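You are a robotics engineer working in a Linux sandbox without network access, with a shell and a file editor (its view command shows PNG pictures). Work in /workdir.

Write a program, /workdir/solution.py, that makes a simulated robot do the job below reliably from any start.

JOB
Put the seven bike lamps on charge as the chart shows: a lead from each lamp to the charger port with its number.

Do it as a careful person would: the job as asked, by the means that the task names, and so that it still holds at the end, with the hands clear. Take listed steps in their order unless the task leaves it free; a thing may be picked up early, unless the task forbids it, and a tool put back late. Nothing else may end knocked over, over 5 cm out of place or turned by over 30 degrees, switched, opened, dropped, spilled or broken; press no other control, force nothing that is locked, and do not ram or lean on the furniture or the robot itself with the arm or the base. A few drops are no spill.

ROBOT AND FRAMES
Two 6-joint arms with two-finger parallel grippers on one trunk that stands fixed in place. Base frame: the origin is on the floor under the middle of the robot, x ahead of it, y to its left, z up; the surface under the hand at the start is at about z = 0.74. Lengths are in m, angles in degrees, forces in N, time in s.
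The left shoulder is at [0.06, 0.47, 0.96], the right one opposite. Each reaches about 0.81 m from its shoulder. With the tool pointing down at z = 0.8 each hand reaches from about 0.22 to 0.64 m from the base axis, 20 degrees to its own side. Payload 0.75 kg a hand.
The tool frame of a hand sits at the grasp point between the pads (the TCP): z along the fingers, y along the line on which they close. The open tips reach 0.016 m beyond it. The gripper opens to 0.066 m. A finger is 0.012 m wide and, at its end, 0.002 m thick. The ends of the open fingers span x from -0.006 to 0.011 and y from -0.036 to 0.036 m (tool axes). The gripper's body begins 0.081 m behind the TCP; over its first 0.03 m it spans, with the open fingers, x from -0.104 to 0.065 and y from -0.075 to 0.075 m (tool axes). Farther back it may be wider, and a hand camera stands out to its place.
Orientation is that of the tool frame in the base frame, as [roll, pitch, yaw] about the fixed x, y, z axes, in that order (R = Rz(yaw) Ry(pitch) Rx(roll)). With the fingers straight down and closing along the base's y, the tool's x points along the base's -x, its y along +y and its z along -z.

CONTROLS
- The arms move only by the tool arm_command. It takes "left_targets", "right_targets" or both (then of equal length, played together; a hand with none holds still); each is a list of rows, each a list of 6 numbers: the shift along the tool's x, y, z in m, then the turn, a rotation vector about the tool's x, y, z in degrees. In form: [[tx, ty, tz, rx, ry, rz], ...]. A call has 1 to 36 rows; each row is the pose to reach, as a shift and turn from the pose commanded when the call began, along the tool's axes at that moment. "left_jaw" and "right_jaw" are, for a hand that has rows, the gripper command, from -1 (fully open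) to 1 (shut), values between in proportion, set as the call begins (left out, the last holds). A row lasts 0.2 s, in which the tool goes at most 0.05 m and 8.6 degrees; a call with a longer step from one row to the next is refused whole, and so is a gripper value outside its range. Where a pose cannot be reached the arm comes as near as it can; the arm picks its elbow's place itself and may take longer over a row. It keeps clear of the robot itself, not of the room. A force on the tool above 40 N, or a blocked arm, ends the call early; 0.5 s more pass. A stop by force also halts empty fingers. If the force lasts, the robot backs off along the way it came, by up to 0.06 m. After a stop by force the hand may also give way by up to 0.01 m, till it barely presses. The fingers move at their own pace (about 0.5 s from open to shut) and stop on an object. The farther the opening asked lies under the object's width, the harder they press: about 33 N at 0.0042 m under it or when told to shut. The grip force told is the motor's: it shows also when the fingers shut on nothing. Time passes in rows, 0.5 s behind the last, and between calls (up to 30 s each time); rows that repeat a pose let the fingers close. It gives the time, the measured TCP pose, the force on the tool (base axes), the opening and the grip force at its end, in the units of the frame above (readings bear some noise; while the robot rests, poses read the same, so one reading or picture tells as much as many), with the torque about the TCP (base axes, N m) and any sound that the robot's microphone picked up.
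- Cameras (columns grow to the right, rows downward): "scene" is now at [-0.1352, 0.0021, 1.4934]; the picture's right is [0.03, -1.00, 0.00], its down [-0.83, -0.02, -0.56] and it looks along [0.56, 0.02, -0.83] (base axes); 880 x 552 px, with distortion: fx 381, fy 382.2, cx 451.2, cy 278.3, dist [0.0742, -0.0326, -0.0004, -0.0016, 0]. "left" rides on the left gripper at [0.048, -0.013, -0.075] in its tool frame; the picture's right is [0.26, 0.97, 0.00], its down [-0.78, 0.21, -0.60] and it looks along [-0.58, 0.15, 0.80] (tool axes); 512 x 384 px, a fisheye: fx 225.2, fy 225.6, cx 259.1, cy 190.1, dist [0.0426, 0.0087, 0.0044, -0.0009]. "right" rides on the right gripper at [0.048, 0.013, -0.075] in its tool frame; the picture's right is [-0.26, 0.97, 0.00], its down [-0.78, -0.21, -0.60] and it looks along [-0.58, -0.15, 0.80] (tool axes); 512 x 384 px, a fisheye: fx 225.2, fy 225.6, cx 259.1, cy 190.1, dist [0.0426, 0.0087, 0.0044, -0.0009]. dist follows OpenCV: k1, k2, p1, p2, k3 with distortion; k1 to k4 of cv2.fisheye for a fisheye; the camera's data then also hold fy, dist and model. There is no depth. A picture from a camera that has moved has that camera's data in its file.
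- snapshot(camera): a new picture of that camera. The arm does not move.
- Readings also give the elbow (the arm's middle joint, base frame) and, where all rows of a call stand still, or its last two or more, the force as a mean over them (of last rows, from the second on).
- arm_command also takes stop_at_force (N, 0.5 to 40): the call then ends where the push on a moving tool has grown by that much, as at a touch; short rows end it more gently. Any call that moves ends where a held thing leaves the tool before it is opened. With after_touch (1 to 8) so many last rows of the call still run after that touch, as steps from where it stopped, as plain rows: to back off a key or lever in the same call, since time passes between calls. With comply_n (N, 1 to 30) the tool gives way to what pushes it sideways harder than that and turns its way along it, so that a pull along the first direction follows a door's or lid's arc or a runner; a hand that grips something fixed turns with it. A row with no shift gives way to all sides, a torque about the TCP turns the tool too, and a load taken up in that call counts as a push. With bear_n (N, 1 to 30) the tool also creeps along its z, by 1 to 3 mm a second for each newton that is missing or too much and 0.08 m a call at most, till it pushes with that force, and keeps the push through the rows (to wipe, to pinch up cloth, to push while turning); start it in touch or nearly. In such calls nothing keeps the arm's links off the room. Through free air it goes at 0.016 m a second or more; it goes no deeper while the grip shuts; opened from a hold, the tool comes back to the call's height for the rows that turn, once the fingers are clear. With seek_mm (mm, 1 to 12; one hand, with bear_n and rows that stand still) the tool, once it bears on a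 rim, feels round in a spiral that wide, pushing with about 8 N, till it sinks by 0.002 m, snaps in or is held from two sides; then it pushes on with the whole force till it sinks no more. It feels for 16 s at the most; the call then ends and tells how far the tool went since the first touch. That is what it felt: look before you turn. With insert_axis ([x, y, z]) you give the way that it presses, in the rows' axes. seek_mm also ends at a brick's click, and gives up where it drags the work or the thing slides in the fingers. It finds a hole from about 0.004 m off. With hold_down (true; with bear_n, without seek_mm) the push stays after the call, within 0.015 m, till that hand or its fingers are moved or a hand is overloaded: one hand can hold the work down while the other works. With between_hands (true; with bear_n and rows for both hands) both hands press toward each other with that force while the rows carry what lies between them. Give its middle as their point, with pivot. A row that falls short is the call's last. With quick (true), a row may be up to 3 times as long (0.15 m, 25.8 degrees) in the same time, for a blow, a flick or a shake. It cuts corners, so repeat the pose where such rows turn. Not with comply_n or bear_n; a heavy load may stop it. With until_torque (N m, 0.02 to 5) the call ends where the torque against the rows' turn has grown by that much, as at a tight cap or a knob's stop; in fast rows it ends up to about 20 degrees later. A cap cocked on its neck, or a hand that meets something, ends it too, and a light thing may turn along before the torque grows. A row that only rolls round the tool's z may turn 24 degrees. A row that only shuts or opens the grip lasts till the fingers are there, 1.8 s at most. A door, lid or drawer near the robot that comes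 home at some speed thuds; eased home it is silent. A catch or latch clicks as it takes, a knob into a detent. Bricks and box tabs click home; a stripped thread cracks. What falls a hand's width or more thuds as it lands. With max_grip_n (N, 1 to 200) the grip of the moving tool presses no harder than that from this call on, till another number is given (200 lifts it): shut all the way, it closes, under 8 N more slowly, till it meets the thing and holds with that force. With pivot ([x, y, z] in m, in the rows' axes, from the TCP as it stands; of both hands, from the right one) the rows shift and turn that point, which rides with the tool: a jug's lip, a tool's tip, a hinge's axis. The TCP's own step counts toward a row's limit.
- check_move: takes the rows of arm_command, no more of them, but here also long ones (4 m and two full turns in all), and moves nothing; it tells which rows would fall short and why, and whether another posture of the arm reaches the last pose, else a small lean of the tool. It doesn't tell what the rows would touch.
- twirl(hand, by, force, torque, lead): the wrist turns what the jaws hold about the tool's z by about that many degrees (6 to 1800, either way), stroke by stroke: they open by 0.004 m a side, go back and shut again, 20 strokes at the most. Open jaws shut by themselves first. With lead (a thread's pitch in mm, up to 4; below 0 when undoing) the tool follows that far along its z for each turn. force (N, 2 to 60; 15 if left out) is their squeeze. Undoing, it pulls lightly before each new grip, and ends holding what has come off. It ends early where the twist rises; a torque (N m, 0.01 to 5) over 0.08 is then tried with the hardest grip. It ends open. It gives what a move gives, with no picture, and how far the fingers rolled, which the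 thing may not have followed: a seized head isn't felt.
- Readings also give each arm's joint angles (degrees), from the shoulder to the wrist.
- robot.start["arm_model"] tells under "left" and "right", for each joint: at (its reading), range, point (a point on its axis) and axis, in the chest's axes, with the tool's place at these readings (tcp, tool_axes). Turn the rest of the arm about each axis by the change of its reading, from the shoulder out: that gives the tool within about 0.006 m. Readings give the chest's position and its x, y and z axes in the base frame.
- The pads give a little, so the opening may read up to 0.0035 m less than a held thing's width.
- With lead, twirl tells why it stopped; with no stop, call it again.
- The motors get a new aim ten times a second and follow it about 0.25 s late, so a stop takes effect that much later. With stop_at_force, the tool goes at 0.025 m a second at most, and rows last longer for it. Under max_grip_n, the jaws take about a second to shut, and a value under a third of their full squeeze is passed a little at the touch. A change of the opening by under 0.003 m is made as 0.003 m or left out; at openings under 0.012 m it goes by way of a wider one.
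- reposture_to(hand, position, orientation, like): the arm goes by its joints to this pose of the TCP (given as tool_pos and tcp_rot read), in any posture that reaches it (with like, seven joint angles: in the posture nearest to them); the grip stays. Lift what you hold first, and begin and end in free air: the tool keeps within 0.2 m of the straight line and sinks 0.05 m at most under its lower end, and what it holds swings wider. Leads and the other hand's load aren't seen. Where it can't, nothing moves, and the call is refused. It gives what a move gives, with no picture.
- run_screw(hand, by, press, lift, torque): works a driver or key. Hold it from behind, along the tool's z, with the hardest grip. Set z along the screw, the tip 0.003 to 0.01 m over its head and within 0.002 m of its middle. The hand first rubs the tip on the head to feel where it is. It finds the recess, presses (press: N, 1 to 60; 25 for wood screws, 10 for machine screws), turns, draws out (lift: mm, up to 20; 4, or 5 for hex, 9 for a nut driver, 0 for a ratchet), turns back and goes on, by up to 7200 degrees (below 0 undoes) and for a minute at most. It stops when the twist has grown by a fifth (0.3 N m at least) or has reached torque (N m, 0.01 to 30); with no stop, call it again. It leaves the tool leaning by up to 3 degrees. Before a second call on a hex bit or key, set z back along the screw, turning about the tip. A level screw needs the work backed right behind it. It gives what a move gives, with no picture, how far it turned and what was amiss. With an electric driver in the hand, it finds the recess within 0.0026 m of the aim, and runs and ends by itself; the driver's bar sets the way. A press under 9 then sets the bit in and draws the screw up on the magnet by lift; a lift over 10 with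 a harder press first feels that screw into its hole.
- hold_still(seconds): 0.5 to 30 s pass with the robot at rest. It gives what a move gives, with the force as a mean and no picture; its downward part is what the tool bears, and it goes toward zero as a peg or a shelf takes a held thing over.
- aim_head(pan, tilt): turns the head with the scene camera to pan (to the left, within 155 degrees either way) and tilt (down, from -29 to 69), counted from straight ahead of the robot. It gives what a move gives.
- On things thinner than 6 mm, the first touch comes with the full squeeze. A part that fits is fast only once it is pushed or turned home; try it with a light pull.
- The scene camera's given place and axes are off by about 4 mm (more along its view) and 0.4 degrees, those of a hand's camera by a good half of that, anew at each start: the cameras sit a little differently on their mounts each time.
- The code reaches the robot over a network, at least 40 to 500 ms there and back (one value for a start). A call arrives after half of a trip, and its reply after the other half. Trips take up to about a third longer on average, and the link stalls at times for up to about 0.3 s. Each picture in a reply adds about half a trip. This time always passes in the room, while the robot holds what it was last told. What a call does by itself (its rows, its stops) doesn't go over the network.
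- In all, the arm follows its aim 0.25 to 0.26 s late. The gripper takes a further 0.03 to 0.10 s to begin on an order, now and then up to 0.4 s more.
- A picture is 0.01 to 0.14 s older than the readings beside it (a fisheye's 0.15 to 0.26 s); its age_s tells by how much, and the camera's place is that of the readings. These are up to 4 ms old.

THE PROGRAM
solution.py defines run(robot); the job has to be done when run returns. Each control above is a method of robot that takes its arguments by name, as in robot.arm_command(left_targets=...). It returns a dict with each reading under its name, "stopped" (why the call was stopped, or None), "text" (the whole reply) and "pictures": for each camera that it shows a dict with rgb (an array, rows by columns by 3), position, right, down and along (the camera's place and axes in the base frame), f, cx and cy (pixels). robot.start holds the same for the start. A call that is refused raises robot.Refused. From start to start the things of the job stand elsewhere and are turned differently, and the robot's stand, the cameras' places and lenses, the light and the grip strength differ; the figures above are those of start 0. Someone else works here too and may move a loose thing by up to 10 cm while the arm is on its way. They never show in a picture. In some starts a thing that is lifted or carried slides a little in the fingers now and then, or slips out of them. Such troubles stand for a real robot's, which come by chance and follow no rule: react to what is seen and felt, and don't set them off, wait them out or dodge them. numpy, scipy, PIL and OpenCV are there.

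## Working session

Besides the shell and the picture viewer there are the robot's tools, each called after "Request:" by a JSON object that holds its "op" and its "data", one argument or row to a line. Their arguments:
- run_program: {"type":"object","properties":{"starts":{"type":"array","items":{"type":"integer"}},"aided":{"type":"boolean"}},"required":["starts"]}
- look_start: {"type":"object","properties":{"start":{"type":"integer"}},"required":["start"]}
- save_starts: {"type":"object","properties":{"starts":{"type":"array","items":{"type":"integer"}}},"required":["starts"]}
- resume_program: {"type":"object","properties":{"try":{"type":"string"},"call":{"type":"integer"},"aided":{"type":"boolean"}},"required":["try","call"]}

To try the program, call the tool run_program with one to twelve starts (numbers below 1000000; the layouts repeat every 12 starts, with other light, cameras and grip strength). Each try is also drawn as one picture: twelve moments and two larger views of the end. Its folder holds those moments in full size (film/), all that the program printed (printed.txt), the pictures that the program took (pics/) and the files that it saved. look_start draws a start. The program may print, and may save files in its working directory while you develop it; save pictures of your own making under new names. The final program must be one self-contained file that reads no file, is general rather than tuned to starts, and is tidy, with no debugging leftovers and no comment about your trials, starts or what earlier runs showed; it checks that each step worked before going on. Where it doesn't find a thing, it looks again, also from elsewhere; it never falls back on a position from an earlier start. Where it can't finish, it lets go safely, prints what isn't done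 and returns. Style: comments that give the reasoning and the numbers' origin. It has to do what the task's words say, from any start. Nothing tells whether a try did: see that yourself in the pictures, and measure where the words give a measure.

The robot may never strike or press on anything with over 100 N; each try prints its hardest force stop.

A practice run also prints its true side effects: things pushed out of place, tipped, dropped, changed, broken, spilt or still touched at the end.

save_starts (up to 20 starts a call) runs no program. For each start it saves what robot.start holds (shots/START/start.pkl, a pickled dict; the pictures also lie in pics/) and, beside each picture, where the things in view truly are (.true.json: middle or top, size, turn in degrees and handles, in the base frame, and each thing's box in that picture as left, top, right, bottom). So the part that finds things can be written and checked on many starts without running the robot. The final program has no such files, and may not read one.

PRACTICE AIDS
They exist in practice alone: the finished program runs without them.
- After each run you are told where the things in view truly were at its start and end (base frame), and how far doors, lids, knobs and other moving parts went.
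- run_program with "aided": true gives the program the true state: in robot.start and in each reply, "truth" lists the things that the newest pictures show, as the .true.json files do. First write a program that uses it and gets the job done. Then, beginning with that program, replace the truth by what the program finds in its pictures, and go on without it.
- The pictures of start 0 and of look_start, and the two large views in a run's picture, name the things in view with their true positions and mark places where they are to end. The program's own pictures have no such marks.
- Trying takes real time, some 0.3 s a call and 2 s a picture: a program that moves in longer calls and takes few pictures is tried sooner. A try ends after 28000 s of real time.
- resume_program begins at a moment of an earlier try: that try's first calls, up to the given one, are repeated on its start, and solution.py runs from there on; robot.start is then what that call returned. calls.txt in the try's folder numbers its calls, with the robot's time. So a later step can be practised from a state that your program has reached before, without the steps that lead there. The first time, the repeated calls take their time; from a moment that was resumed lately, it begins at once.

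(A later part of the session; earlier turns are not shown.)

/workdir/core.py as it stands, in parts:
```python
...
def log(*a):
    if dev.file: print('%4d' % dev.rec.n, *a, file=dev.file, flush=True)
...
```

```bash
cd /workdir && cat > an25.py <<'E'
import json, glob, numpy as np, collections, sys
def wrap(a): return (a+180)%360-180
def state(t):
    h=t['foot_top_z'][1]-t['foot_top_z'][0]
    return h
rows=[]
for f in sorted(glob.glob('runs/025_start*/log.txt')):
    D=[]
    for l in open(f):
        if 'DATA ' in l: D.append(json.loads(l.split('DATA ',1)[1]))
        elif 'STOP' in l: D.append({'what':'stop','l':l.strip()[:90]})
    last=None; hang=None; stops=0
    for i,d in enumerate(D):
        if d['what']=='lies': last=d; stops=0
        if d['what']=='hang': hang=d
        if d['what']=='stop': stops+=1
        if d['what']=='lay':
            nxt=next((e for e in D[i+1:] if e['what']=='lies'),None)
            if nxt: rows.append(dict(d,start=f[14:17],before=last,after=nxt,hang=hang,stops=stops))
def desc(obs,name):
    t=obs['truth'].get(name)
    if not t: return None
    s=obs['seen'].get(name)
    return t,s
def centre_z(t): return t['centre'][2]
if __name__=='__main__':
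  out=[]
  for r in rows:
    me=r['name']; ot='small' if me=='wide' else 'wide'
    a=desc(r['after'],ot); m=desc(r['after'],me)
    if not a or not m: out.append((r['state'],me,r['side']==r['natural'],r['favour'],r['roll'],r['heap'],'missing',r['start'])); continue
    t,s=a
    off=(np.array(t['centre'][:2])-r['place'][:2])*1000
    hy=r['hang']['truth'].get(ot,{}).get('yaw')
    out.append((r['state'],me,r['side']==r['natural'],r['favour'],r['roll'],r['heap'],'%s side %+d flip %d  other off %4.0f %4.0f yaw %4.0f tilt %3d h %.1f z %.0f | seen %s | me yaw %4.0f tilt %d h %.1f  hangyaw %s stops %d gap %.1f'%(r['start'],r['side'],r['flipped'],off[0],off[1]*r['side'],wrap(t['yaw']+90),t['tilt'],state(t)*1000,t['centre'][2]*1000,'%4.0f'%s[2] if s else '  no',wrap(m[0]['yaw']+90),m[0]['tilt'],state(m[0])*1000,hy,r['stops'],r['gap']*1000)))
  for o in sorted(out,key=lambda o:o[:6]): print(*o)
E
python an25.py | grep -v '^edge\|^diag' | cut -c1-170
```

```text
flat small False -45 0 False 106 side -1 flip 0  other off   -7   43 yaw  -22 tilt  74 h 23.0 z 749 | seen  -22 | me yaw   20 tilt 77 h 18.0  hangyaw -88.0 stops 0 gap 12
flat small False 0 0 False 102 side +1 flip 1  other off  -22   78 yaw  -18 tilt  90 h 10.0 z 745 | seen  -19 | me yaw   -7 tilt 92 h 10.0  hangyaw -109.0 stops 0 gap 12.
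flat small False 0 0 False 103 side -1 flip 0  other off  -22   80 yaw  -48 tilt  80 h 18.0 z 747 | seen  -49 | me yaw   16 tilt 78 h 17.0  hangyaw 105.0 stops 0 gap 11.8
flat small False 0 0 False 105 side +1 flip 1  other off  -20   78 yaw -152 tilt  97 h 15.0 z 747 | seen   29 | me yaw  161 tilt 87 h 11.0  hangyaw -85.0 stops 0 gap 11.9
flat small False 0 0 False 106 side -1 flip 0  other off  -17   65 yaw  -35 tilt  84 h 15.0 z 746 | seen  -37 | me yaw   11 tilt 79 h 17.0  hangyaw 94.0 stops 0 gap 11.8
flat small False 0 0 False 107 side +1 flip 1  other off   64 -126 yaw  178 tilt  90 h 10.0 z 745 | seen   no | me yaw -140 tilt 90 h 9.0  hangyaw 74.0 stops 0 gap 11.9
flat small False 0 0 False 107 side +1 flip 1  other off   36   -5 yaw  128 tilt 102 h 27.0 z 752 | seen   34 | me yaw -168 tilt 87 h 11.0  hangyaw -99.0 stops 0 gap 11.9
flat small False 0 0 False 108 side -1 flip 0  other off   14  -96 yaw   51 tilt  85 h 14.0 z 746 | seen   51 | me yaw  -12 tilt 83 h 16.0  hangyaw -10.0 stops 0 gap 11.9
flat small False 0 0 False 109 side -1 flip 0  other off  -30   70 yaw  -44 tilt  74 h 22.0 z 749 | seen  -44 | me yaw   11 tilt 74 h 21.0  hangyaw 93.0 stops 0 gap 11.9
flat small False 0 0 False 110 side -1 flip 0  other off  -26   71 yaw  -39 tilt  82 h 16.0 z 747 | seen  -39 | me yaw   11 tilt 79 h 17.0  hangyaw 92.0 stops 0 gap 12.0
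flat small False 0 0 False 112 side -1 flip 0  other off  -33   75 yaw  -34 tilt  76 h 20.0 z 748 | seen  -33 | me yaw   13 tilt 76 h 19.0  hangyaw 97.0 stops 0 gap 11.8
flat small False 0 0 False 112 side -1 flip 0  other off  -31   68 yaw  -38 tilt  74 h 21.0 z 748 | seen  -40 | me yaw   20 tilt 70 h 23.0  hangyaw 66.0 stops 0 gap 11.8
flat small False 0 0 False 113 side -1 flip 0  other off  -25   71 yaw  -34 tilt  83 h 16.0 z 747 | seen  -33 | me yaw   18 tilt 78 h 17.0  hangyaw 87.0 stops 0 gap 11.9
flat small False 0 0 False 113 side -1 flip 0  other off  -29   75 yaw  -38 tilt  74 h 22.0 z 749 | seen  -40 | me yaw   16 tilt 74 h 21.0  hangyaw 77.0 stops 0 gap 11.9
flat small False 45 0 False 103 side -1 flip 0  other off    0   79 yaw -161 tilt  98 h 16.0 z 747 | seen   17 | me yaw -169 tilt 99 h 15.0  hangyaw 152.0 stops 0 gap 11.
flat small False 45 0 False 103 side +1 flip 1  other off   -5   66 yaw   -6 tilt  87 h 13.0 z 746 | seen   -9 | me yaw   13 tilt 91 h 10.0  hangyaw -126.0 stops 0 gap 11
flat small False 45 0 False 105 side -1 flip 0  other off   -8   58 yaw -166 tilt  96 h 15.0 z 746 | seen   12 | me yaw  179 tilt 98 h 15.0  hangyaw 134.0 stops 0 gap 11.
flat small False 45 0 False 110 side -1 flip 0  other off  -11   81 yaw  162 tilt  90 h 18.0 z 749 | seen  -33 | me yaw  170 tilt 90 h 16.0  hangyaw 135.0 stops 0 gap 11.
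flat small False 75 0 False 107 side +1 flip 1  other off    9   84 yaw  -27 tilt  90 h 10.0 z 745 | seen  -28 | me yaw  -17 tilt 92 h 10.0  hangyaw -158.0 stops 0 gap 11
flat small False 75 0 False 112 side -1 flip 0  other off  -19   45 yaw  -25 tilt  71 h 24.0 z 749 | seen   no | me yaw   14 tilt 75 h 20.0  hangyaw -88.0 stops 0 gap 11.
flat small True -45 0 False 102 side +1 flip 0  other off    6   22 yaw   -3 tilt  84 h 15.0 z 746 | seen   -2 | me yaw   16 tilt 76 h 19.0  hangyaw 164.0 stops 0 gap 12.
flat small True -45 0 False 104 side +1 flip 0  other off  -20   33 yaw   11 tilt  79 h 19.0 z 748 | seen    9 | me yaw   25 tilt 79 h 17.0  hangyaw 155.0 stops 0 gap 11.
flat small True -45 0 False 106 side +1 flip 0  other off   -3   40 yaw    8 tilt  81 h 17.0 z 747 | seen    7 | me yaw   15 tilt 80 h 16.0  hangyaw 115.0 stops 0 gap 12.
flat small True -45 0 False 106 side +1 flip 0  other off   -1   43 yaw    8 tilt  76 h 21.0 z 748 | seen    8 | me yaw   19 tilt 75 h 20.0  hangyaw 115.0 stops 0 gap 12.
flat small True -45 0 False 109 side +1 flip 0  other off  -11   26 yaw    6 tilt  72 h 24.0 z 749 | seen    3 | me yaw   24 tilt 75 h 20.0  hangyaw 136.0 stops 0 gap 11.
flat small True -45 0 False 110 side +1 flip 0  other off  -10   29 yaw    5 tilt  82 h 16.0 z 747 | seen    3 | me yaw   17 tilt 79 h 17.0  hangyaw 136.0 stops 0 gap 12.
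flat small True -45 0 False 112 side +1 flip 0  other off  -15   25 yaw   10 tilt  76 h 21.0 z 748 | seen   10 | me yaw   23 tilt 82 h 15.0  hangyaw 143.0 stops 0 gap 11.
flat small True -45 0 False 113 side +1 flip 0  other off  -13   30 yaw   -7 tilt  75 h 21.0 z 748 | seen   -8 | me yaw   10 tilt 76 h 19.0  hangyaw 115.0 stops 0 gap 11.
flat small True 0 0 False 103 side +1 flip 0  other off  -16   33 yaw  -18 tilt  75 h 21.0 z 748 | seen  -21 | me yaw    5 tilt 79 h 17.0  hangyaw 85.0 stops 0 gap 11.8
flat small True 0 0 False 104 side +1 flip 0  other off  -19   30 yaw   -5 tilt  79 h 19.0 z 748 | seen   -7 | me yaw   17 tilt 77 h 18.0  hangyaw 107.0 stops 0 gap 11.9
flat small True 0 0 False 105 side -1 flip 1  other off  -24   41 yaw -168 tilt  82 h 16.0 z 747 | seen   13 | me yaw  174 tilt 87 h 11.0  hangyaw -72.0 stops 0 gap 11.9
flat small True 0 0 False 106 side +1 flip 0  other off  -17   51 yaw    3 tilt  78 h 19.0 z 748 | seen    1 | me yaw    9 tilt 78 h 17.0  hangyaw 71.0 stops 0 gap 12.0
flat small True 0 0 False 106 side +1 flip 0  other off  -16   49 yaw    2 tilt  75 h 21.0 z 748 | seen    1 | me yaw   12 tilt 76 h 20.0  hangyaw 70.0 stops 0 gap 12.0
flat small True 0 0 False 107 side -1 flip 1  other off   72  182 yaw  166 tilt  90 h 10.0 z 745 | seen   no | me yaw -128 tilt 90 h 9.0  hangyaw 74.0 stops 0 gap 11.9
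flat small True 0 0 False 107 side -1 flip 1  other off   52  168 yaw  168 tilt  90 h 10.0 z 745 | seen   no | me yaw -128 tilt 90 h 9.0  hangyaw 74.0 stops 0 gap 11.9
flat small True 0 0 False 107 side -1 flip 1  other off   49  165 yaw  166 tilt  90 h 10.0 z 745 | seen   no | me yaw -141 tilt 90 h 9.0  hangyaw 74.0 stops 0 gap 11.9
flat small True 0 0 False 107 side -1 flip 1  other off    3    8 yaw  178 tilt  85 h 14.0 z 746 | seen   -1 | me yaw  162 tilt 85 h 13.0  hangyaw -131.0 stops 0 gap 11.9
flat small True 0 0 False 107 side -1 flip 1  other off   -2    9 yaw  175 tilt  85 h 14.0 z 746 | seen   -7 | me yaw  161 tilt 86 h 14.0  hangyaw -134.0 stops 0 gap 11.9
flat small True 0 0 False 108 side +1 flip 0  other off   -6   51 yaw  -37 tilt  90 h 10.0 z 745 | seen  -38 | me yaw   29 tilt 90 h 11.0  hangyaw 89.0 stops 0 gap 12.3
flat small True 0 0 False 110 side +1 flip 0  other off  -21   41 yaw   -2 tilt  83 h 15.0 z 747 | seen   -1 | me yaw    9 tilt 78 h 17.0  hangyaw 92.0 stops 0 gap 12.0
flat small True 0 0 False 110 side -1 flip 1  other off  -24   65 yaw -152 tilt  82 h 16.0 z 747 | seen   30 | me yaw  170 tilt 90 h 9.0  hangyaw -55.0 stops 0 gap 12.0
flat small True 0 0 False 111 side +1 flip 0  other off  -18   39 yaw   -9 tilt  72 h 24.0 z 749 | seen  -11 | me yaw    5 tilt 85 h 13.0  hangyaw 91.0 stops 0 gap 12.0
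flat small True 0 0 False 111 side +1 flip 0  other off  -17   45 yaw  -11 tilt  75 h 21.0 z 748 | seen  -11 | me yaw    5 tilt 82 h 15.0  hangyaw 89.0 stops 0 gap 12.0
flat small True 0 0 False 113 side +1 flip 0  other off  -26   43 yaw   -3 tilt  76 h 20.0 z 748 | seen   -2 | me yaw    8 tilt 79 h 17.0  hangyaw 75.0 stops 0 gap 11.9
flat small True 0 0 True 102 side +1 flip 0  other off  -58   38 yaw   21 tilt  85 h 14.0 z 746 | seen   21 | me yaw   24 tilt 83 h 14.0  hangyaw 126.0 stops 1 gap 11.7
flat small True 0 0 True 107 side -1 flip 1  other off   56  171 yaw  168 tilt  90 h 10.0 z 745 | seen   no | me yaw -129 tilt 90 h 9.0  hangyaw 74.0 stops 0 gap 11.9
flat small True 45 0 False 102 side +1 flip 0  other off  -14   45 yaw  -18 tilt  87 h 13.0 z 746 | seen  -19 | me yaw   -1 tilt 87 h 11.0  hangyaw 73.0 stops 0 gap 12.0
flat small True 45 0 False 103 side +1 flip 0  other off  -15   42 yaw  -13 tilt  84 h 15.0 z 746 | seen  -13 | me yaw    1 tilt 85 h 13.0  hangyaw 65.0 stops 0 gap 11.8
flat small True 45 0 False 103 side +1 flip 0  other off  -18   51 yaw  -20 tilt  86 h 13.0 z 746 | seen  -21 | me yaw    0 tilt 85 h 13.0  hangyaw 57.0 stops 0 gap 11.8
flat small True 45 0 False 104 side +1 flip 0  other off  -11   42 yaw  -17 tilt  77 h 20.0 z 748 | seen  -19 | me yaw    4 tilt 87 h 11.0  hangyaw 56.0 stops 0 gap 11.9
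flat small True 45 0 False 104 side +1 flip 0  other off  -16   46 yaw  -18 tilt  76 h 21.0 z 748 | seen  -21 | me yaw    3 tilt 83 h 14.0  hangyaw 57.0 stops 0 gap 11.9
flat small True 45 0 False 106 side +1 flip 0  other off   -4   70 yaw   -4 tilt  87 h 12.0 z 746 | seen   -3 | me yaw    0 tilt 86 h 12.0  hangyaw 48.0 stops 0 gap 11.8
flat small True 45 0 False 107 side -1 flip 1  other off   -6   30 yaw -172 tilt  90 h 10.0 z 745 | seen    9 | me yaw -180 tilt 89 h 11.0  hangyaw -76.0 stops 0 gap 11.9
flat small True 45 0 False 108 side -1 flip 1  other off   12   55 yaw -144 tilt  93 h 12.0 z 746 | seen   34 | me yaw  153 tilt 90 h 12.0  hangyaw -134.0 stops 0 gap 11.
flat small True 45 0 False 109 side +1 flip 0  other off  -16   56 yaw  -16 tilt  73 h 23.0 z 749 | seen  -20 | me yaw    0 tilt 80 h 16.0  hangyaw 45.0 stops 0 gap 11.9
flat small True 45 0 False 109 side +1 flip 0  other off  -17   60 yaw  -13 tilt  72 h 23.0 z 749 | seen  -17 | me yaw    0 tilt 76 h 20.0  hangyaw 46.0 stops 0 gap 11.9
flat small True 45 0 False 110 side +1 flip 0  other off   11   52 yaw  -14 tilt  93 h 12.0 z 746 | seen  -12 | me yaw    4 tilt 87 h 11.0  hangyaw 25.0 stops 0 gap 12.0
flat small True 45 0 False 112 side +1 flip 0  other off  -20   64 yaw  -12 tilt  70 h 25.0 z 749 | seen  -17 | me yaw    0 tilt 78 h 17.0  hangyaw 21.0 stops 0 gap 11.8
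flat small True 45 0 False 112 side +1 flip 0  other off  -20   66 yaw   -9 tilt  69 h 25.0 z 749 | seen  -11 | me yaw    0 tilt 76 h 19.0  hangyaw 19.0 stops 0 gap 12.2
flat small True 45 0 False 113 side +1 flip 0  other off  -20   50 yaw  -18 tilt  84 h 15.0 z 746 | seen  -20 | me yaw    0 tilt 86 h 11.0  hangyaw 46.0 stops 0 gap 11.9
flat small True 45 0 False 113 side +1 flip 0  other off   -6   36 yaw  -19 tilt  84 h 15.0 z 746 | seen  -20 | me yaw    0 tilt 90 h 9.0  hangyaw 43.0 stops 1 gap 11.9
flat small True 45 0 False 113 side +1 flip 0  other off  -19   50 yaw  -19 tilt  81 h 17.0 z 747 | seen  -20 | me yaw    0 tilt 86 h 12.0  hangyaw 44.0 stops 0 gap 11.9
flat small True 75 0 False 102 side +1 flip 0  other off  -11   40 yaw  -34 tilt  80 h 19.0 z 748 | seen  -38 | me yaw   -2 tilt 80 h 16.0  hangyaw 61.0 stops 0 gap 12.0
flat small True 75 0 False 103 side +1 flip 0  other off  -33   49 yaw   22 tilt  90 h 10.0 z 745 | seen   21 | me yaw  -23 tilt 90 h 9.0  hangyaw -68.0 stops 1 gap 11.8
flat small True 75 0 False 105 side -1 flip 1  other off   -7   44 yaw -158 tilt  74 h 22.0 z 749 | seen   24 | me yaw -180 tilt 84 h 14.0  hangyaw -72.0 stops 0 gap 11.9
flat small True 75 0 False 106 side +1 flip 0  other off    3   75 yaw  -14 tilt  75 h 21.0 z 748 | seen  -18 | me yaw   -1 tilt 77 h 18.0  hangyaw 9.0 stops 0 gap 11.8
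flat small True 75 0 False 107 side -1 flip 1  other off   67  178 yaw  168 tilt  90 h 10.0 z 745 | seen   no | me yaw -127 tilt 90 h 9.0  hangyaw 74.0 stops 0 gap 11.9
flat small True 75 0 False 107 side -1 flip 1  other off    0   33 yaw -161 tilt  90 h 10.0 z 745 | seen   19 | me yaw -176 tilt 87 h 11.0  hangyaw -51.0 stops 0 gap 11.9
flat small True 75 0 False 109 side +1 flip 0  other off  -11   64 yaw  -26 tilt  72 h 24.0 z 749 | seen  -30 | me yaw   -3 tilt 86 h 12.0  hangyaw 33.0 stops 0 gap 11.9
flat small True 75 0 False 109 side +1 flip 0  other off   -4   64 yaw  -26 tilt  72 h 24.0 z 749 | seen  -30 | me yaw   -3 tilt 82 h 15.0  hangyaw 30.0 stops 0 gap 11.9
flat small True 75 0 False 110 side +1 flip 0  other off   -6   74 yaw   -9 tilt  87 h 12.0 z 746 | seen   -8 | me yaw    0 tilt 86 h 11.0  hangyaw 33.0 stops 0 gap 11.8
flat small True 75 0 False 111 side +1 flip 0  other off   -4   64 yaw  -25 tilt  82 h 16.0 z 747 | seen  -27 | me yaw   -4 tilt 90 h 9.0  hangyaw 14.0 stops 0 gap 12.0
flat small True 75 0 False 111 side +1 flip 0  other off   -3   60 yaw  -26 tilt  82 h 16.0 z 747 | seen  -28 | me yaw   -3 tilt 89 h 9.0  hangyaw 14.0 stops 0 gap 11.8
flat small True 75 0 False 111 side +1 flip 0  other off    3   56 yaw  -27 tilt  70 h 25.0 z 749 | seen  -31 | me yaw   -3 tilt 81 h 15.0  hangyaw 14.0 stops 0 gap 12.0
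flat small True 75 0 False 112 side +1 flip 0  other off   -8   71 yaw  -14 tilt  82 h 16.0 z 747 | seen  -16 | me yaw   -1 tilt 86 h 12.0  hangyaw 36.0 stops 0 gap 11.8
flat small True 75 0 False 112 side +1 flip 0  other off   -9   68 yaw  -19 tilt  70 h 25.0 z 749 | seen  -23 | me yaw   -2 tilt 78 h 18.0  hangyaw 5.0 stops 0 gap 11.8
flat small True 75 0 True 104 side +1 flip 0  other off  -45   74 yaw   -7 tilt  73 h 23.0 z 749 | seen  -11 | me yaw    2 tilt 81 h 15.0  hangyaw 49.0 stops 0 gap 11.9
flat wide False -45 0 False 105 side -1 flip 1  other off  -22   41 yaw  150 tilt  87 h 11.0 z 745 | seen  -30 | me yaw -162 tilt 78 h 19.0  hangyaw -121.0 stops 0 gap 16
flat wide False -45 0 False 108 side +1 flip 0  other off   -2   18 yaw  136 tilt  90 h 15.0 z 747 | seen  -43 | me yaw -139 tilt 98 h 16.0  hangyaw 126.0 stops 0 gap 16.
flat wide False -45 0 False 108 side +1 flip 0  other off  -19   44 yaw   90 tilt  90 h 10.0 z 745 | seen   90 | me yaw  -24 tilt 82 h 16.0  hangyaw 159.0 stops 0 gap 16.
flat wide False -45 0 False 110 side +1 flip 0  other off  -15   63 yaw   33 tilt  86 h 11.0 z 746 | seen   32 | me yaw  -15 tilt 80 h 17.0  hangyaw 138.0 stops 0 gap 16.
flat wide False -45 0 True 103 side +1 flip 0  other off  -38   33 yaw   61 tilt  90 h 9.0 z 744 | seen   59 | me yaw    0 tilt 82 h 16.0  hangyaw 158.0 stops 0 gap 16.8
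flat wide False 0 0 False 104 side +1 flip 0  other off  -23   48 yaw   31 tilt  90 h 9.0 z 744 | seen   31 | me yaw  -21 tilt 78 h 19.0  hangyaw 113.0 stops 0 gap 17.0
flat wide False 0 0 False 105 side -1 flip 1  other off  -29   62 yaw  137 tilt  88 h 11.0 z 745 | seen  -43 | me yaw -166 tilt 78 h 19.0  hangyaw -77.0 stops 0 gap 16.8
flat wide False 0 0 False 105 side -1 flip 1  other off  -29   63 yaw  135 tilt  87 h 11.0 z 745 | seen  -44 | me yaw -165 tilt 75 h 21.0  hangyaw -76.0 stops 0 gap 16.8
flat wide False 0 0 False 106 side +1 flip 0  other off  -20   75 yaw   49 tilt  77 h 18.0 z 748 | seen   50 | me yaw  -13 tilt 70 h 24.0  hangyaw 73.0 stops 0 gap 16.8
flat wide False 0 0 False 106 side +1 flip 0  other off  -17   69 yaw   45 tilt  77 h 18.0 z 748 | seen   48 | me yaw  -13 tilt 71 h 24.0  hangyaw 72.0 stops 0 gap 16.8
flat wide False 0 0 False 107 side -1 flip 1  other off  -18   44 yaw -180 tilt  90 h 9.0 z 745 | seen   -0 | me yaw -153 tilt 83 h 16.0  hangyaw -127.0 stops 0 gap 16.7
flat wide False 0 0 False 108 side -1 flip 1  other off  -20   65 yaw   83 tilt  90 h 9.0 z 745 | seen   82 | me yaw    8 tilt 90 h 10.0  hangyaw -69.0 stops 0 gap 16.8
< truncated lines 90-132 >
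... wide True 0 0 False 103 side -1 flip 0  other off  -16   49 yaw   -9 tilt  82 h 15.0 z 746 | seen  -10 | me yaw  -18 tilt 75 h 21.0  hangyaw 89.0 stops 0 gap 16.8
flat wide True 0 0 False 104 side -1 flip 0  other off   -6   62 yaw    4 tilt  88 h 10.0 z 745 | seen   no | me yaw  -11 tilt 83 h 15.0  hangyaw 114.0 stops 0 gap 17.0
flat wide True 0 0 False 104 side -1 flip 0  other off  -18   59 yaw    2 tilt  87 h 13.0 z 748 | seen    1 | me yaw  -16 tilt 82 h 16.0  hangyaw 113.0 stops 0 gap 17.0
flat wide True 0 0 False 104 side -1 flip 0  other off  -20   60 yaw    4 tilt  85 h 15.0 z 747 | seen    3 | me yaw  -11 tilt 78 h 19.0  hangyaw 113.0 stops 0 gap 17.0
flat wide True 0 0 False 104 side -1 flip 0  other off  -21   60 yaw    2 tilt  77 h 18.0 z 748 | seen    1 | me yaw  -21 tilt 73 h 23.0  hangyaw 118.0 stops 0 gap 17.0
flat wide True 0 0 False 104 side -1 flip 0  other off  -14   56 yaw    3 tilt  81 h 16.0 z 747 | seen    2 | me yaw  -10 tilt 78 h 20.0  hangyaw 116.0 stops 0 gap 17.0
flat wide True 0 0 False 105 side +1 flip 1  other off  -23   53 yaw -180 tilt  90 h 9.0 z 744 | seen   -1 | me yaw -171 tilt 80 h 18.0  hangyaw -76.0 stops 0 gap 16.8
flat wide True 0 0 False 105 side +1 flip 1  other off  -22   46 yaw  177 tilt  90 h 9.0 z 744 | seen   -3 | me yaw -171 tilt 79 h 19.0  hangyaw -75.0 stops 0 gap 16.8
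flat wide True 0 0 False 105 side +1 flip 1  other off  -23   51 yaw -179 tilt  82 h 15.0 z 747 | seen   -1 | me yaw -166 tilt 72 h 24.0  hangyaw -119.0 stops 0 gap 16.8
flat wide True 0 0 False 106 side -1 flip 0  other off  -11   37 yaw   11 tilt  76 h 19.0 z 748 | seen   12 | me yaw   -4 tilt 74 h 23.0  hangyaw 72.0 stops 0 gap 16.8
flat wide True 0 0 False 107 side +1 flip 1  other off  -14   69 yaw -160 tilt  87 h 11.0 z 745 | seen   20 | me yaw -173 tilt 88 h 11.0  hangyaw -125.0 stops 0 gap 17.0
flat wide True 0 0 False 108 side -1 flip 0  other off -143   70 yaw -165 tilt  90 h 9.0 z 744 | seen -167 | me yaw   30 tilt 87 h 13.0  hangyaw 82.0 stops 1 gap 16.8
flat wide True 0 0 False 108 side -1 flip 0  other off  -17   54 yaw   71 tilt  90 h 9.0 z 744 | seen   70 | me yaw   -3 tilt 82 h 16.0  hangyaw 122.0 stops 0 gap 16.8
flat wide True 0 0 False 109 side -1 flip 0  other off  -27   44 yaw    1 tilt  85 h 13.0 z 746 | seen    1 | me yaw  -11 tilt 72 h 24.0  hangyaw 93.0 stops 0 gap 16.8
flat wide True 0 0 False 110 side +1 flip 1  other off  -21   44 yaw  156 tilt  90 h 9.0 z 744 | seen  -22 | me yaw -173 tilt 88 h 12.0  hangyaw -84.0 stops 0 gap 16.8
flat wide True 0 0 False 110 side +1 flip 1  other off  -19   42 yaw  156 tilt  90 h 9.0 z 744 | seen  -22 | me yaw -172 tilt 85 h 14.0  hangyaw -84.0 stops 0 gap 16.8
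flat wide True 0 0 False 111 side -1 flip 0  other off  -17   39 yaw   -1 tilt  90 h 9.0 z 744 | seen    0 | me yaw   -4 tilt 83 h 15.0  hangyaw 92.0 stops 0 gap 16.8
flat wide True 0 0 False 111 side -1 flip 0  other off  -20   38 yaw    2 tilt  89 h 9.0 z 745 | seen    2 | me yaw   -9 tilt 79 h 19.0  hangyaw 92.0 stops 0 gap 16.8
flat wide True 0 0 False 111 side -1 flip 0  other off  -21   44 yaw   -2 tilt  89 h 9.0 z 745 | seen   -1 | me yaw  -10 tilt 75 h 21.0  hangyaw 93.0 stops 0 gap 16.8
flat wide True 0 0 False 111 side -1 flip 0  other off  -23   46 yaw   -2 tilt  89 h 9.0 z 745 | seen   -1 | me yaw   -9 tilt 73 h 23.0  hangyaw 92.0 stops 0 gap 16.8
flat wide True 0 0 False 111 side -1 flip 0  other off  -16   41 yaw    2 tilt  82 h 15.0 z 747 | seen    1 | me yaw   -9 tilt 73 h 23.0  hangyaw 90.0 stops 0 gap 16.8
flat wide True 0 0 False 112 side -1 flip 0  other off  -32   41 yaw    3 tilt  85 h 13.0 z 746 | seen    2 | me yaw   -9 tilt 78 h 19.0  hangyaw 97.0 stops 0 gap 17.0
flat wide True 0 0 False 112 side -1 flip 0  other off  -27   43 yaw   14 tilt  77 h 18.0 z 748 | seen   13 | me yaw   -5 tilt 71 h 24.0  hangyaw 69.0 stops 0 gap 17.0
flat wide True 0 0 False 113 side -1 flip 0  other off  -15   56 yaw   -3 tilt  90 h 9.0 z 744 | seen   -3 | me yaw   -5 tilt 84 h 15.0  hangyaw 96.0 stops 0 gap 17.0
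flat wide True 0 0 False 113 side -1 flip 0  other off  -25   48 yaw    4 tilt  82 h 15.0 z 747 | seen    2 | me yaw   -6 tilt 74 h 21.0  hangyaw 78.0 stops 0 gap 17.0
flat wide True 0 0 False 113 side -1 flip 0  other off  -19   47 yaw    7 tilt  79 h 17.0 z 747 | seen    9 | me yaw   -6 tilt 75 h 21.0  hangyaw 77.0 stops 0 gap 17.0
flat wide True 0 0 False 113 side -1 flip 0  other off  -22   50 yaw    5 tilt  78 h 17.0 z 747 | seen    7 | me yaw   -5 tilt 72 h 24.0  hangyaw 73.0 stops 0 gap 17.0
flat wide True 0 0 True 102 side -1 flip 0  other off  -42   75 yaw  -10 tilt  83 h 14.0 z 746 | seen  -10 | me yaw   -9 tilt 80 h 18.0  hangyaw 130.0 stops 0 gap 17.2
flat wide True 0 0 True 105 side -1 flip 0  other off  -57   61 yaw    8 tilt  90 h 9.0 z 744 | seen    9 | me yaw   -7 tilt 83 h 15.0  hangyaw 102.0 stops 0 gap 16.8
flat wide True 0 0 True 113 side -1 flip 0  other off  -63   72 yaw  -30 tilt  85 h 13.0 z 746 | seen  -30 | me yaw  -24 tilt 79 h 19.0  hangyaw 93.0 stops 0 gap 17.0
flat wide True 45 0 False 102 side -1 flip 0  other off    1   66 yaw  -12 tilt  90 h 9.0 z 744 | seen  -12 | me yaw   -6 tilt 83 h 15.0  hangyaw 169.0 stops 0 gap 16.9
flat wide True 45 0 False 102 side +1 flip 1  other off    2   82 yaw -158 tilt  90 h 9.0 z 744 | seen   22 | me yaw -170 tilt 89 h 11.0  hangyaw -154.0 stops 0 gap 16.9
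flat wide True 45 0 False 102 side -1 flip 0  other off   12   55 yaw    1 tilt  90 h 9.0 z 744 | seen    0 | me yaw   -1 tilt 87 h 12.0  hangyaw 165.0 stops 0 gap 16.9
flat wide True 45 0 False 102 side -1 flip 0  other off    2   64 yaw   -7 tilt  87 h 11.0 z 745 | seen   -8 | me yaw   -7 tilt 84 h 15.0  hangyaw 170.0 stops 0 gap 16.9
flat wide True 45 0 False 102 side -1 flip 0  other off    1   62 yaw   -9 tilt  87 h 11.0 z 745 | seen   -9 | me yaw  -13 tilt 81 h 16.0  hangyaw 171.0 stops 0 gap 16.9
flat wide True 45 0 False 103 side -1 flip 0  other off   -2   69 yaw    3 tilt  84 h 14.0 z 746 | seen    2 | me yaw   -3 tilt 79 h 19.0  hangyaw 157.0 stops 0 gap 17.1
flat wide True 45 0 False 103 side -1 flip 0  other off   -4   67 yaw    2 tilt  82 h 15.0 z 746 | seen    2 | me yaw   -6 tilt 75 h 21.0  hangyaw 133.0 stops 0 gap 16.8
flat wide True 45 0 False 103 side -1 flip 0  other off   -1   63 yaw    4 tilt  80 h 16.0 z 747 | seen    2 | me yaw   -6 tilt 75 h 21.0  hangyaw 133.0 stops 0 gap 16.8
flat wide True 45 0 False 104 side -1 flip 0  other off   -4   69 yaw    5 tilt  87 h 11.0 z 745 | seen    4 | me yaw   -5 tilt 79 h 19.0  hangyaw 155.0 stops 0 gap 17.0
flat wide True 45 0 False 104 side -1 flip 0  other off   -5   63 yaw   14 tilt  85 h 13.0 z 746 | seen   12 | me yaw   -5 tilt 76 h 20.0  hangyaw 157.0 stops 0 gap 17.0
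flat wide True 45 0 False 104 side -1 flip 0  other off   -7   64 yaw   13 tilt  85 h 13.0 z 746 | seen   13 | me yaw   -6 tilt 75 h 21.0  hangyaw 156.0 stops 0 gap 17.0
flat wide True 45 0 False 105 side -1 flip 0  other off    1   52 yaw    6 tilt  90 h 9.0 z 744 | seen    7 | me yaw   -2 tilt 86 h 13.0  hangyaw 146.0 stops 0 gap 16.8
flat wide True 45 0 False 106 side -1 flip 0  other off   -5   49 yaw   12 tilt  85 h 13.0 z 746 | seen   13 | me yaw    0 tilt 84 h 15.0  hangyaw 140.0 stops 0 gap 16.8
flat wide True 45 0 False 106 side -1 flip 0  other off   -5   48 yaw    7 tilt  79 h 17.0 z 747 | seen    8 | me yaw   -4 tilt 76 h 20.0  hangyaw 116.0 stops 0 gap 16.8
flat wide True 45 0 False 107 side -1 flip 0  other off    2   47 yaw   -4 tilt  92 h 10.0 z 745 | seen   -4 | me yaw   -4 tilt 86 h 14.0  hangyaw 142.0 stops 0 gap 16.7
flat wide True 45 0 False 107 side -1 flip 0  other off    6   50 yaw   -8 tilt  90 h 9.0 z 744 | seen   -8 | me yaw   -4 tilt 84 h 14.0  hangyaw 142.0 stops 0 gap 16.7
flat wide True 45 0 False 108 side -1 flip 0  other off   -9   64 yaw   74 tilt  90 h 9.0 z 744 | seen   72 | me yaw   -1 tilt 80 h 18.0  hangyaw 168.0 stops 0 gap 16.8
flat wide True 45 0 False 109 side -1 flip 0  other off  -14   59 yaw    1 tilt  90 h 9.0 z 744 | seen    0 | me yaw   -3 tilt 76 h 21.0  hangyaw 139.0 stops 0 gap 16.8
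flat wide True 45 0 False 110 side -1 flip 0  other off  -11   57 yaw    6 tilt  86 h 12.0 z 746 | seen    8 | me yaw   -1 tilt 80 h 18.0  hangyaw 138.0 stops 0 gap 16.8
flat wide True 45 0 False 110 side +1 flip 1  other off   -9   54 yaw  151 tilt  90 h 9.0 z 744 | seen  -30 | me yaw -176 tilt 90 h 10.0  hangyaw -128.0 stops 0 gap 16.8
flat wide True 45 0 False 110 side +1 flip 1  other off  -14   56 yaw  158 tilt  90 h 9.0 z 744 | seen  -20 | me yaw -172 tilt 79 h 19.0  hangyaw -130.0 stops 0 gap 17.0
flat wide True 45 0 False 110 side -1 flip 0  other off   -8   61 yaw   25 tilt  86 h 11.0 z 745 | seen   28 | me yaw   -3 tilt 88 h 12.0  hangyaw 143.0 stops 0 gap 16.8
flat wide True 45 0 False 111 side -1 flip 0  other off   -2   53 yaw    2 tilt  90 h 9.0 z 744 | seen    1 | me yaw   -1 tilt 86 h 13.0  hangyaw 138.0 stops 0 gap 16.8
flat wide True 45 0 False 111 side -1 flip 0  other off   -7   50 yaw    5 tilt  89 h 9.0 z 745 | seen    7 | me yaw   -3 tilt 81 h 17.0  hangyaw 138.0 stops 0 gap 16.8
flat wide True 45 0 False 111 side -1 flip 0  other off   -6   52 yaw    3 tilt  89 h 9.0 z 745 | seen    2 | me yaw   -3 tilt 77 h 20.0  hangyaw 139.0 stops 0 gap 17.0
flat wide True 45 0 False 112 side -1 flip 0  other off  -21   56 yaw   14 tilt  86 h 13.0 z 746 | seen   12 | me yaw   -1 tilt 80 h 18.0  hangyaw 144.0 stops 0 gap 17.0
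flat wide True 45 0 False 112 side -1 flip 0  other off  -22   58 yaw   11 tilt  86 h 13.0 z 746 | seen   12 | me yaw    0 tilt 77 h 20.0  hangyaw 144.0 stops 0 gap 17.0
flat wide True 45 0 False 112 side -1 flip 0  other off  -23   60 yaw   11 tilt  86 h 13.0 z 746 | seen   12 | me yaw   -1 tilt 74 h 23.0  hangyaw 145.0 stops 0 gap 17.0
flat wide True 45 0 False 112 side -1 flip 0  other off  -23   52 yaw    8 tilt  81 h 16.0 z 747 | seen    9 | me yaw   -4 tilt 73 h 23.0  hangyaw 113.0 stops 0 gap 16.6
flat wide True 45 0 False 113 side -1 flip 0  other off  -11   61 yaw    4 tilt  90 h 9.0 z 744 | seen    2 | me yaw   -2 tilt 81 h 16.0  hangyaw 137.0 stops 0 gap 17.0
flat wide True 45 0 False 113 side -1 flip 0  other off  -10   58 yaw    9 tilt  82 h 15.0 z 746 | seen   10 | me yaw   -1 tilt 77 h 20.0  hangyaw 121.0 stops 0 gap 17.0
flat wide True 45 0 False 113 side -1 flip 0  other off  -12   56 yaw    9 tilt  80 h 16.0 z 747 | seen   10 | me yaw   -4 tilt 74 h 21.0  hangyaw 124.0 stops 0 gap 17.0
flat wide True 45 0 False 113 side -1 flip 0  other off  -13   56 yaw    9 tilt  80 h 16.0 z 747 | seen   10 | me yaw   -4 tilt 72 h 24.0  hangyaw 124.0 stops 0 gap 17.0
flat wide True 45 0 True 102 side -1 flip 0  other off    1   73 yaw   10 tilt  90 h 9.0 z 744 | seen   10 | me yaw    0 tilt 83 h 15.0  hangyaw 169.0 stops 0 gap 16.9
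flat wide True 45 0 True 103 side -1 flip 0  other off  -40   83 yaw  -27 tilt  82 h 15.0 z 746 | seen  -28 | me yaw  -20 tilt 75 h 21.0  hangyaw 133.0 stops 0 gap 16.8
flat wide True 45 0 True 108 side +1 flip 1  other off  -55   71 yaw   65 tilt  90 h 9.0 z 744 | seen   63 | me yaw  -60 tilt 86 h 14.0  hangyaw -136.0 stops 0 gap 16.8
flat wide True 45 0 True 109 side -1 flip 0  other off  -38   76 yaw   -6 tilt  90 h 9.0 z 744 | seen   -7 | me yaw   -6 tilt 79 h 19.0  hangyaw 140.0 stops 0 gap 16.8
flat wide True 75 0 False 102 side -1 flip 0  other off    1   71 yaw   -9 tilt  87 h 11.0 z 745 | seen   -9 | me yaw   -6 tilt 78 h 19.0  hangyaw 171.0 stops 0 gap 16.9
flat wide True 75 0 False 103 side -1 flip 0  other off   11   65 yaw    0 tilt  90 h 9.0 z 744 | seen   -0 | me yaw    1 tilt 88 h 11.0  hangyaw 163.0 stops 0 gap 17.1
flat wide True 75 0 False 103 side -1 flip 0  other off    9   68 yaw   -1 tilt  90 h 9.0 z 744 | seen   -1 | me yaw   -1 tilt 84 h 15.0  hangyaw 165.0 stops 0 gap 16.8
flat wide True 75 0 False 103 side -1 flip 0  other off    7   62 yaw   13 tilt  79 h 16.0 z 747 | seen   12 | me yaw   -2 tilt 74 h 21.0  hangyaw 144.0 stops 0 gap 17.1
flat wide True 75 0 False 104 side -1 flip 0  other off   -1   68 yaw   28 tilt  79 h 17.0 z 747 | seen   30 | me yaw    0 tilt 74 h 22.0  hangyaw 157.0 stops 0 gap 17.0
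flat wide True 75 0 False 106 side -1 flip 0  other off    0   49 yaw   16 tilt  80 h 16.0 z 747 | seen   18 | me yaw    0 tilt 79 h 19.0  hangyaw 115.0 stops 0 gap 16.8
flat wide True 75 0 False 106 side -1 flip 0  other off    0   49 yaw   18 tilt  79 h 17.0 z 747 | seen   20 | me yaw    0 tilt 76 h 21.0  hangyaw 117.0 stops 0 gap 17.0
flat wide True 75 0 False 107 side +1 flip 1  other off   13   77 yaw -161 tilt  90 h 9.0 z 745 | seen   19 | me yaw -178 tilt 82 h 16.0  hangyaw 177.0 stops 0 gap 17.0
flat wide True 75 0 False 107 side +1 flip 1  other off   12   74 yaw -162 tilt  90 h 9.0 z 745 | seen   18 | me yaw -176 tilt 81 h 17.0  hangyaw 175.0 stops 0 gap 17.0
flat wide True 75 0 False 108 side -1 flip 0  other off  -24  -34 yaw   74 tilt  90 h 9.0 z 744 | seen   73 | me yaw  -28 tilt 85 h 14.0  hangyaw -152.0 stops 0 gap 16.8
flat wide True 75 0 False 108 side -1 flip 0  other off    1   64 yaw   85 tilt  90 h 9.0 z 744 | seen   86 | me yaw    0 tilt 84 h 14.0  hangyaw 164.0 stops 0 gap 16.8
flat wide True 75 0 False 109 side -1 flip 0  other off   -8   62 yaw   12 tilt  90 h 9.0 z 744 | seen   11 | me yaw    0 tilt 78 h 19.0  hangyaw 139.0 stops 0 gap 16.8
flat wide True 75 0 False 109 side -1 flip 0  other off  -10   67 yaw   18 tilt  85 h 13.0 z 746 | seen   19 | me yaw    1 tilt 72 h 24.0  hangyaw 141.0 stops 0 gap 17.2
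flat wide True 75 0 False 109 side -1 flip 0  other off   -4   74 yaw   19 tilt  78 h 18.0 z 748 | seen   21 | me yaw    0 tilt 69 h 25.0  hangyaw 141.0 stops 0 gap 16.8
flat wide True 75 0 False 111 side -1 flip 0  other off    0   50 yaw   14 tilt  89 h 9.0 z 745 | seen   14 | me yaw    0 tilt 78 h 19.0  hangyaw 152.0 stops 0 gap 16.8
flat wide True 75 0 False 111 side -1 flip 0  other off   -6   56 yaw   12 tilt  89 h 9.0 z 745 | seen   12 | me yaw    0 tilt 72 h 24.0  hangyaw 153.0 stops 0 gap 17.0
flat wide True 75 0 False 112 side -1 flip 0  other off  -15   58 yaw   18 tilt  85 h 13.0 z 746 | seen   18 | me yaw   -1 tilt 76 h 20.0  hangyaw 143.0 stops 0 gap 17.0
flat wide True 75 0 False 112 side -1 flip 0  other off  -15   61 yaw   19 tilt  85 h 13.0 z 746 | seen   20 | me yaw    0 tilt 75 h 21.0  hangyaw 144.0 stops 0 gap 17.0
flat wide True 75 0 False 112 side -1 flip 0  other off  -14   59 yaw   14 tilt  81 h 16.0 z 747 | seen   13 | me yaw    0 tilt 74 h 22.0  hangyaw 112.0 stops 0 gap 16.6
flat wide True 75 0 True 102 side +1 flip 1  other off   14   75 yaw -178 tilt  90 h 9.0 z 744 | seen    1 | me yaw  178 tilt 90 h 10.0  hangyaw -169.0 stops 0 gap 16.9
flat wide True 75 0 True 112 side -1 flip 0  other off  -34   66 yaw   18 tilt  80 h 16.0 z 747 | seen   20 | me yaw   -2 tilt 72 h 24.0  hangyaw 113.0 stops 0 gap 17.0
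```

```bash
cd /workdir && cat > an25b.py <<'E'
from an25 import *
def lie(t):
    w,h,l=t['size']; a=np.radians(t['tilt']); H=t['foot_top_z'][1]-t['foot_top_z'][0]
    ex=(H-l*abs(np.cos(a)))/np.sin(a)
    return 'E' if ex>h+0.65*(w-h) else 'f'
G=collections.defaultdict(list)
for r in rows:
    me=r['name']; ot='small' if me=='wide' else 'wide'
    a=desc(r['after'],ot); m=desc(r['after'],me)
    if not a or not m: res='?'
    else:
        t,s=a
        off=(np.array(t['centre'][:2])-r['place'][:2])*1000; mo=(np.array(m[0]['centre'][:2])-r['place'][:2])*1000
        if np.hypot(*mo)>40: res='x'
        else:
            pos = 17<off[1]*r['side']<95 and abs(off[0])<66
            hd = s is None or abs(s[2])<52
            res=('.' if pos and hd else 'P' if not pos else 'H')
            if lie(t)=='E': res+='e'
            if lie(m[0])=='E': res+='m'
    key=(r['state'],me,('nat' if r['side']==r['natural'] else 'wrong') if r['state']!='edge' else r['roll'],r['favour'])
    G[key].append(res+('(8)' if r['start']=='108' and res!='.' else '(7)' if r['start']=='107' and res!='.' else ''))
for k in sorted(G,key=str): print(k,len(G[k]),' '.join(G[k]))
E
python an25b.py; python an25.py | grep '^edge\|^diag' | cut -c1-190
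```

```text
('diag', 'small', 'wrong', 75) 1 .e(8)
('diag', 'wide', 'nat', 45) 2 H(8) .
('edge', 'small', -45, 0) 1 .e(7)
('edge', 'small', 45, 0) 1 .
('edge', 'wide', -45, 0) 2 .m(7) .
('edge', 'wide', -45, 45) 1 x(8)
('flat', 'small', 'nat', -45) 8 . . . . . . . .
('flat', 'small', 'nat', 0) 18 . . . . . . P(7) P(7) P(7) P(7) P(7) P(7) . . . . . .
('flat', 'small', 'nat', 45) 16 . . . . . . . .m(8) . . . . . . . .
('flat', 'small', 'nat', 75) 15 . x . . . P(7) . . . . . . . . .
('flat', 'small', 'wrong', -45) 1 .
('flat', 'small', 'wrong', 0) 13 . . . . P(7) Pe(7) P(8) . . . . . .
('flat', 'small', 'wrong', 45) 4 . . . .em
('flat', 'small', 'wrong', 75) 2 . .
('flat', 'wide', 'nat', -45) 20 . . . .e . . . . . . . . . . . . . . . .
('flat', 'wide', 'nat', 0) 30 . . . . . . . . . . . . . P(8) H(8) . . . . . . . . . . . . . . .
('flat', 'wide', 'nat', 45) 37 . . . . . . . . . . . . . . . . . . H(8) H(8) . . . . . . . . . . . . . . . . .
('flat', 'wide', 'nat', 75) 21 . . . . . . . . . . P(8) H(8) . . . . . . . . .
('flat', 'wide', 'wrong', -45) 5 H . .e(8) H(8) .
('flat', 'wide', 'wrong', 0) 11 . . . . . . H(8) Pm(8) H(8) . .
('flat', 'wide', 'wrong', 45) 13 . . . . . . . Hem(7) H(8) H(8) . . .
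('flat', 'wide', 'wrong', 75) 5 . . . H(8) .
diag small False 75 0 False 108 side +1 flip 1  other off  -25   39 yaw  -75 tilt 101 h 27.0 z 751 | seen   16 | me yaw  140 tilt 90 h 9.0  hangyaw -71.0 stops 0 gap 14.3
diag wide True 45 0 False 108 side +1 flip 1  other off  -21   83 yaw   78 tilt  90 h 9.0 z 744 | seen   79 | me yaw  -60 tilt 88 h 11.0  hangyaw -152.0 stops 0 gap 18.9
diag wide True 45 0 False 110 side -1 flip 0  other off   -1   52 yaw   10 tilt  78 h 17.0 z 747 | seen   10 | me yaw    0 tilt 81 h 17.0  hangyaw -81.0 stops 1 gap 18.0
edge small True 0 -45 False 107 side +1 flip 0  other off    0   61 yaw   76 tilt  84 h 23.0 z 750 | seen  -12 | me yaw   -5 tilt 90 h 9.0  hangyaw -143.0 stops 0 gap 7.8
edge small True 0 45 False 110 side -1 flip 1  other off  -21   61 yaw  173 tilt 101 h 18.0 z 747 | seen   -9 | me yaw  149 tilt 90 h 9.0  hangyaw -11.0 stops 0 gap 7.9
edge wide False 0 -45 False 107 side +1 flip 0  other off   -9   55 yaw -131 tilt  90 h 9.0 z 745 | seen   50 | me yaw  130 tilt 102 h 27.0  hangyaw 44.0 stops 0 gap 8.8
edge wide True 0 -45 False 107 side +1 flip 1  other off  -15   82 yaw -146 tilt  90 h 11.0 z 745 | seen   32 | me yaw -161 tilt 90 h 10.0  hangyaw -171.0 stops 1 gap 8.8
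edge wide True 45 -45 False 108 side +1 flip 1  other off  -12   74 yaw   92 tilt  90 h 9.0 z 744 | seen  -88 | me yaw  145 tilt 100 h 18.0  hangyaw 30.0 stops 0 gap 8.8
```

```bash
cd /workdir && for s in 102 103 104 105 108 110 113; do grep -B6 -A2 'force on the tool passed' runs/025_start$s/log.txt | cut -c1-170 | head -10; echo; done
```

```text
 253 DATA {"what": "hang", "t": 487.6, "tail": [0.4357, 0.3856, 1.1998], "truth": {"wide": {"name": "wide flat plug", "centre": [0.461, 0.412, 1.216], "size": [0.018, 0.0
 257 DATA {"what": "lay", "name": "wide", "gap": 0.0169, "state": "flat", "flipped": false, "natural": -1, "side": -1, "favour": 75, "roll": 0, "heap": false, "place": [0
 260 view 0.378 0.408 we(408,444,-8)0.94 we(415,375,-10)0.61 st(415,375,-9)0.94
 260 DATA {"what": "lies", "truth": {"wide": {"name": "wide flat plug", "centre": [0.405, 0.442, 0.748], "size": [0.018, 0.01, 0.045], "yaw": -96.0, "tilt": 78, "foot_top
 262 hover left white wide Grip(toe=0.005, opening=0.027000000000000003, lean=10, backward=False) match 0.93 [0.6 0.2 0.3] at [408.4 444.6  -7.3] [0. 0.] []
 262    clear [0. 0. 0. 0. 0. 0. 0. 0. 0.] Grip(toe=0.005, opening=0.032, lean=10, backward=False)
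 265    STOP left stopped in row 1 (left hand): the force on the tool passed its limit at 40 N (the readings are from after the 
 265 take off [-0.4  0.9 -0.6] dz 0.7 gap 25.2
 269 hover left small flat Grip(toe=0.005, opening=0.022000000000000002, lean=10, backward=False) match 0.95 [-1.2  0.7 -0.7] at [413.9 376.   -9.4] [0. 0.] [0, 7]




  27 take off [-0.3 -1.2  0.4] dz -0.3 gap 16.8
  31 DATA {"what": "hang", "t": 54.5, "tail": [0.4456, 0.0852, 1.1954], "truth": {"wide": {"name": "wide flat plug", "centre": [0.399, 0.466, 0.745], "size": [0.018, 0.01
  38 view 0.310 0.414 rd(308,128,-12)0.61 we(406,466,79)0.87 st(286,364,171)0.88 st(406,466,79)0.75 st(406,465,79)0.75
  38 DATA {"what": "lies", "truth": {"wide": {"name": "wide flat plug", "centre": [0.399, 0.466, 0.745], "size": [0.018, 0.01, 0.045], "yaw": -10.0, "tilt": 90, "foot_top
  40 hover left white wide Grip(toe=0.005, opening=0.027000000000000003, lean=18, backward=False) match 0.86 [-2.   0.7  0.9] at [403.6 466.2  80. ] [0. 0.] []
  40    clear [0. 0. 0. 0. 0. 0. 0. 0. 0.] Grip(toe=0.005, opening=0.032, lean=18, backward=False)
  43    STOP left stopped in row 1 (left hand): the force on the tool passed its limit at 40 N (the readings are from after the 
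  43 take off [1.7 1.8 0.8] dz -1.3 gap 16.8
  44 DATA {"what": "noway"}
  48 DATA {"what": "lay", "name": "wide", "gap": 0.0168, "state": "flat", "flipped": false, "natural": -1, "side": -1, "favour": 0, "roll": 0, "heap": false, "place": [0.

  93 DATA {"what": "hang", "t": 163.8, "tail": [0.4371, 0.3858, 1.2007], "truth": {"wide": {"name": "wide flat plug", "centre": [0.468, 0.415, 1.209], "size": [0.018, 0.0
  97 DATA {"what": "lay", "name": "wide", "gap": 0.0168, "state": "flat", "flipped": false, "natural": -1, "side": -1, "favour": 45, "roll": 0, "heap": false, "place": [0
 100 view 0.373 0.415 we(411,445,-2)0.90 st(403,390,8)0.91 st(411,445,-2)0.69 st(411,445,-2)0.70
 100 DATA {"what": "lies", "truth": {"wide": {"name": "wide flat plug", "centre": [0.408, 0.443, 0.747], "size": [0.018, 0.01, 0.045], "yaw": -91.0, "tilt": 80, "foot_top
 102 hover left white wide Grip(toe=0.005, opening=0.027000000000000003, lean=10, backward=False) match 0.94 [ 0.4  0.2 -0.2] at [411.2 444.8  -2. ] [0. 0.] []
 102    clear [0. 0. 0. 0. 0. 0. 0. 0. 0.] Grip(toe=0.005, opening=0.032, lean=10, backward=False)
 105    STOP left stopped in row 1 (left hand): the force on the tool passed its limit at 40 N (the readings are from after the 
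 105 take off [-0.9 -0.7 -0. ] dz 0.2 gap 17.0
 109 DATA {"what": "hang", "t": 193.7, "tail": [0.4363, 0.3847, 1.1959], "truth": {"wide": {"name": "wide flat plug", "centre": [0.407, 0.445, 0.747], "size": [0.018, 0.0
--

  13 hover left white wide Grip(toe=0.005, opening=0.027000000000000003, lean=18, backward=False) match 0.95 [ 5.   4.1 -1.3] at [447.  237.1  11.7] [0. 0.] [1, 9, 15]
  13    clear [0.  0.  0.  0.  0.  0.  0.1 0.1 0.1] Grip(toe=0.005, opening=0.032, lean=18, backward=False)
  16 take off [ 1.4 -3.1 -0.9] dz 0.4 gap 16.7
  17 DATA {"what": "noway"}
  24 hover left black wide Grip(toe=0.005, opening=0.027000000000000003, lean=10, backward=False) match 0.78 [ 5.8  3.5 -0.3] at [480.8 397.5  -4.3] [0. 0.] [7]
  24    clear [0. 0. 0. 0. 0. 0. 0. 0. 0.] Grip(toe=0.005, opening=0.032, lean=10, backward=False)
  27    STOP left stopped in row 1 (left hand): the force on the tool passed its limit at 40 N (the readings are from after the 
  27 take off [-0.2  3.6 -0.7] dz 0.7 gap 17.0
  31 DATA {"what": "hang", "t": 57.9, "tail": [0.4429, 0.0859, 1.1975], "truth": {"wide": {"name": "wide flat plug", "centre": [0.419, 0.517, 0.745], "size": [0.018, 0.01
--
```

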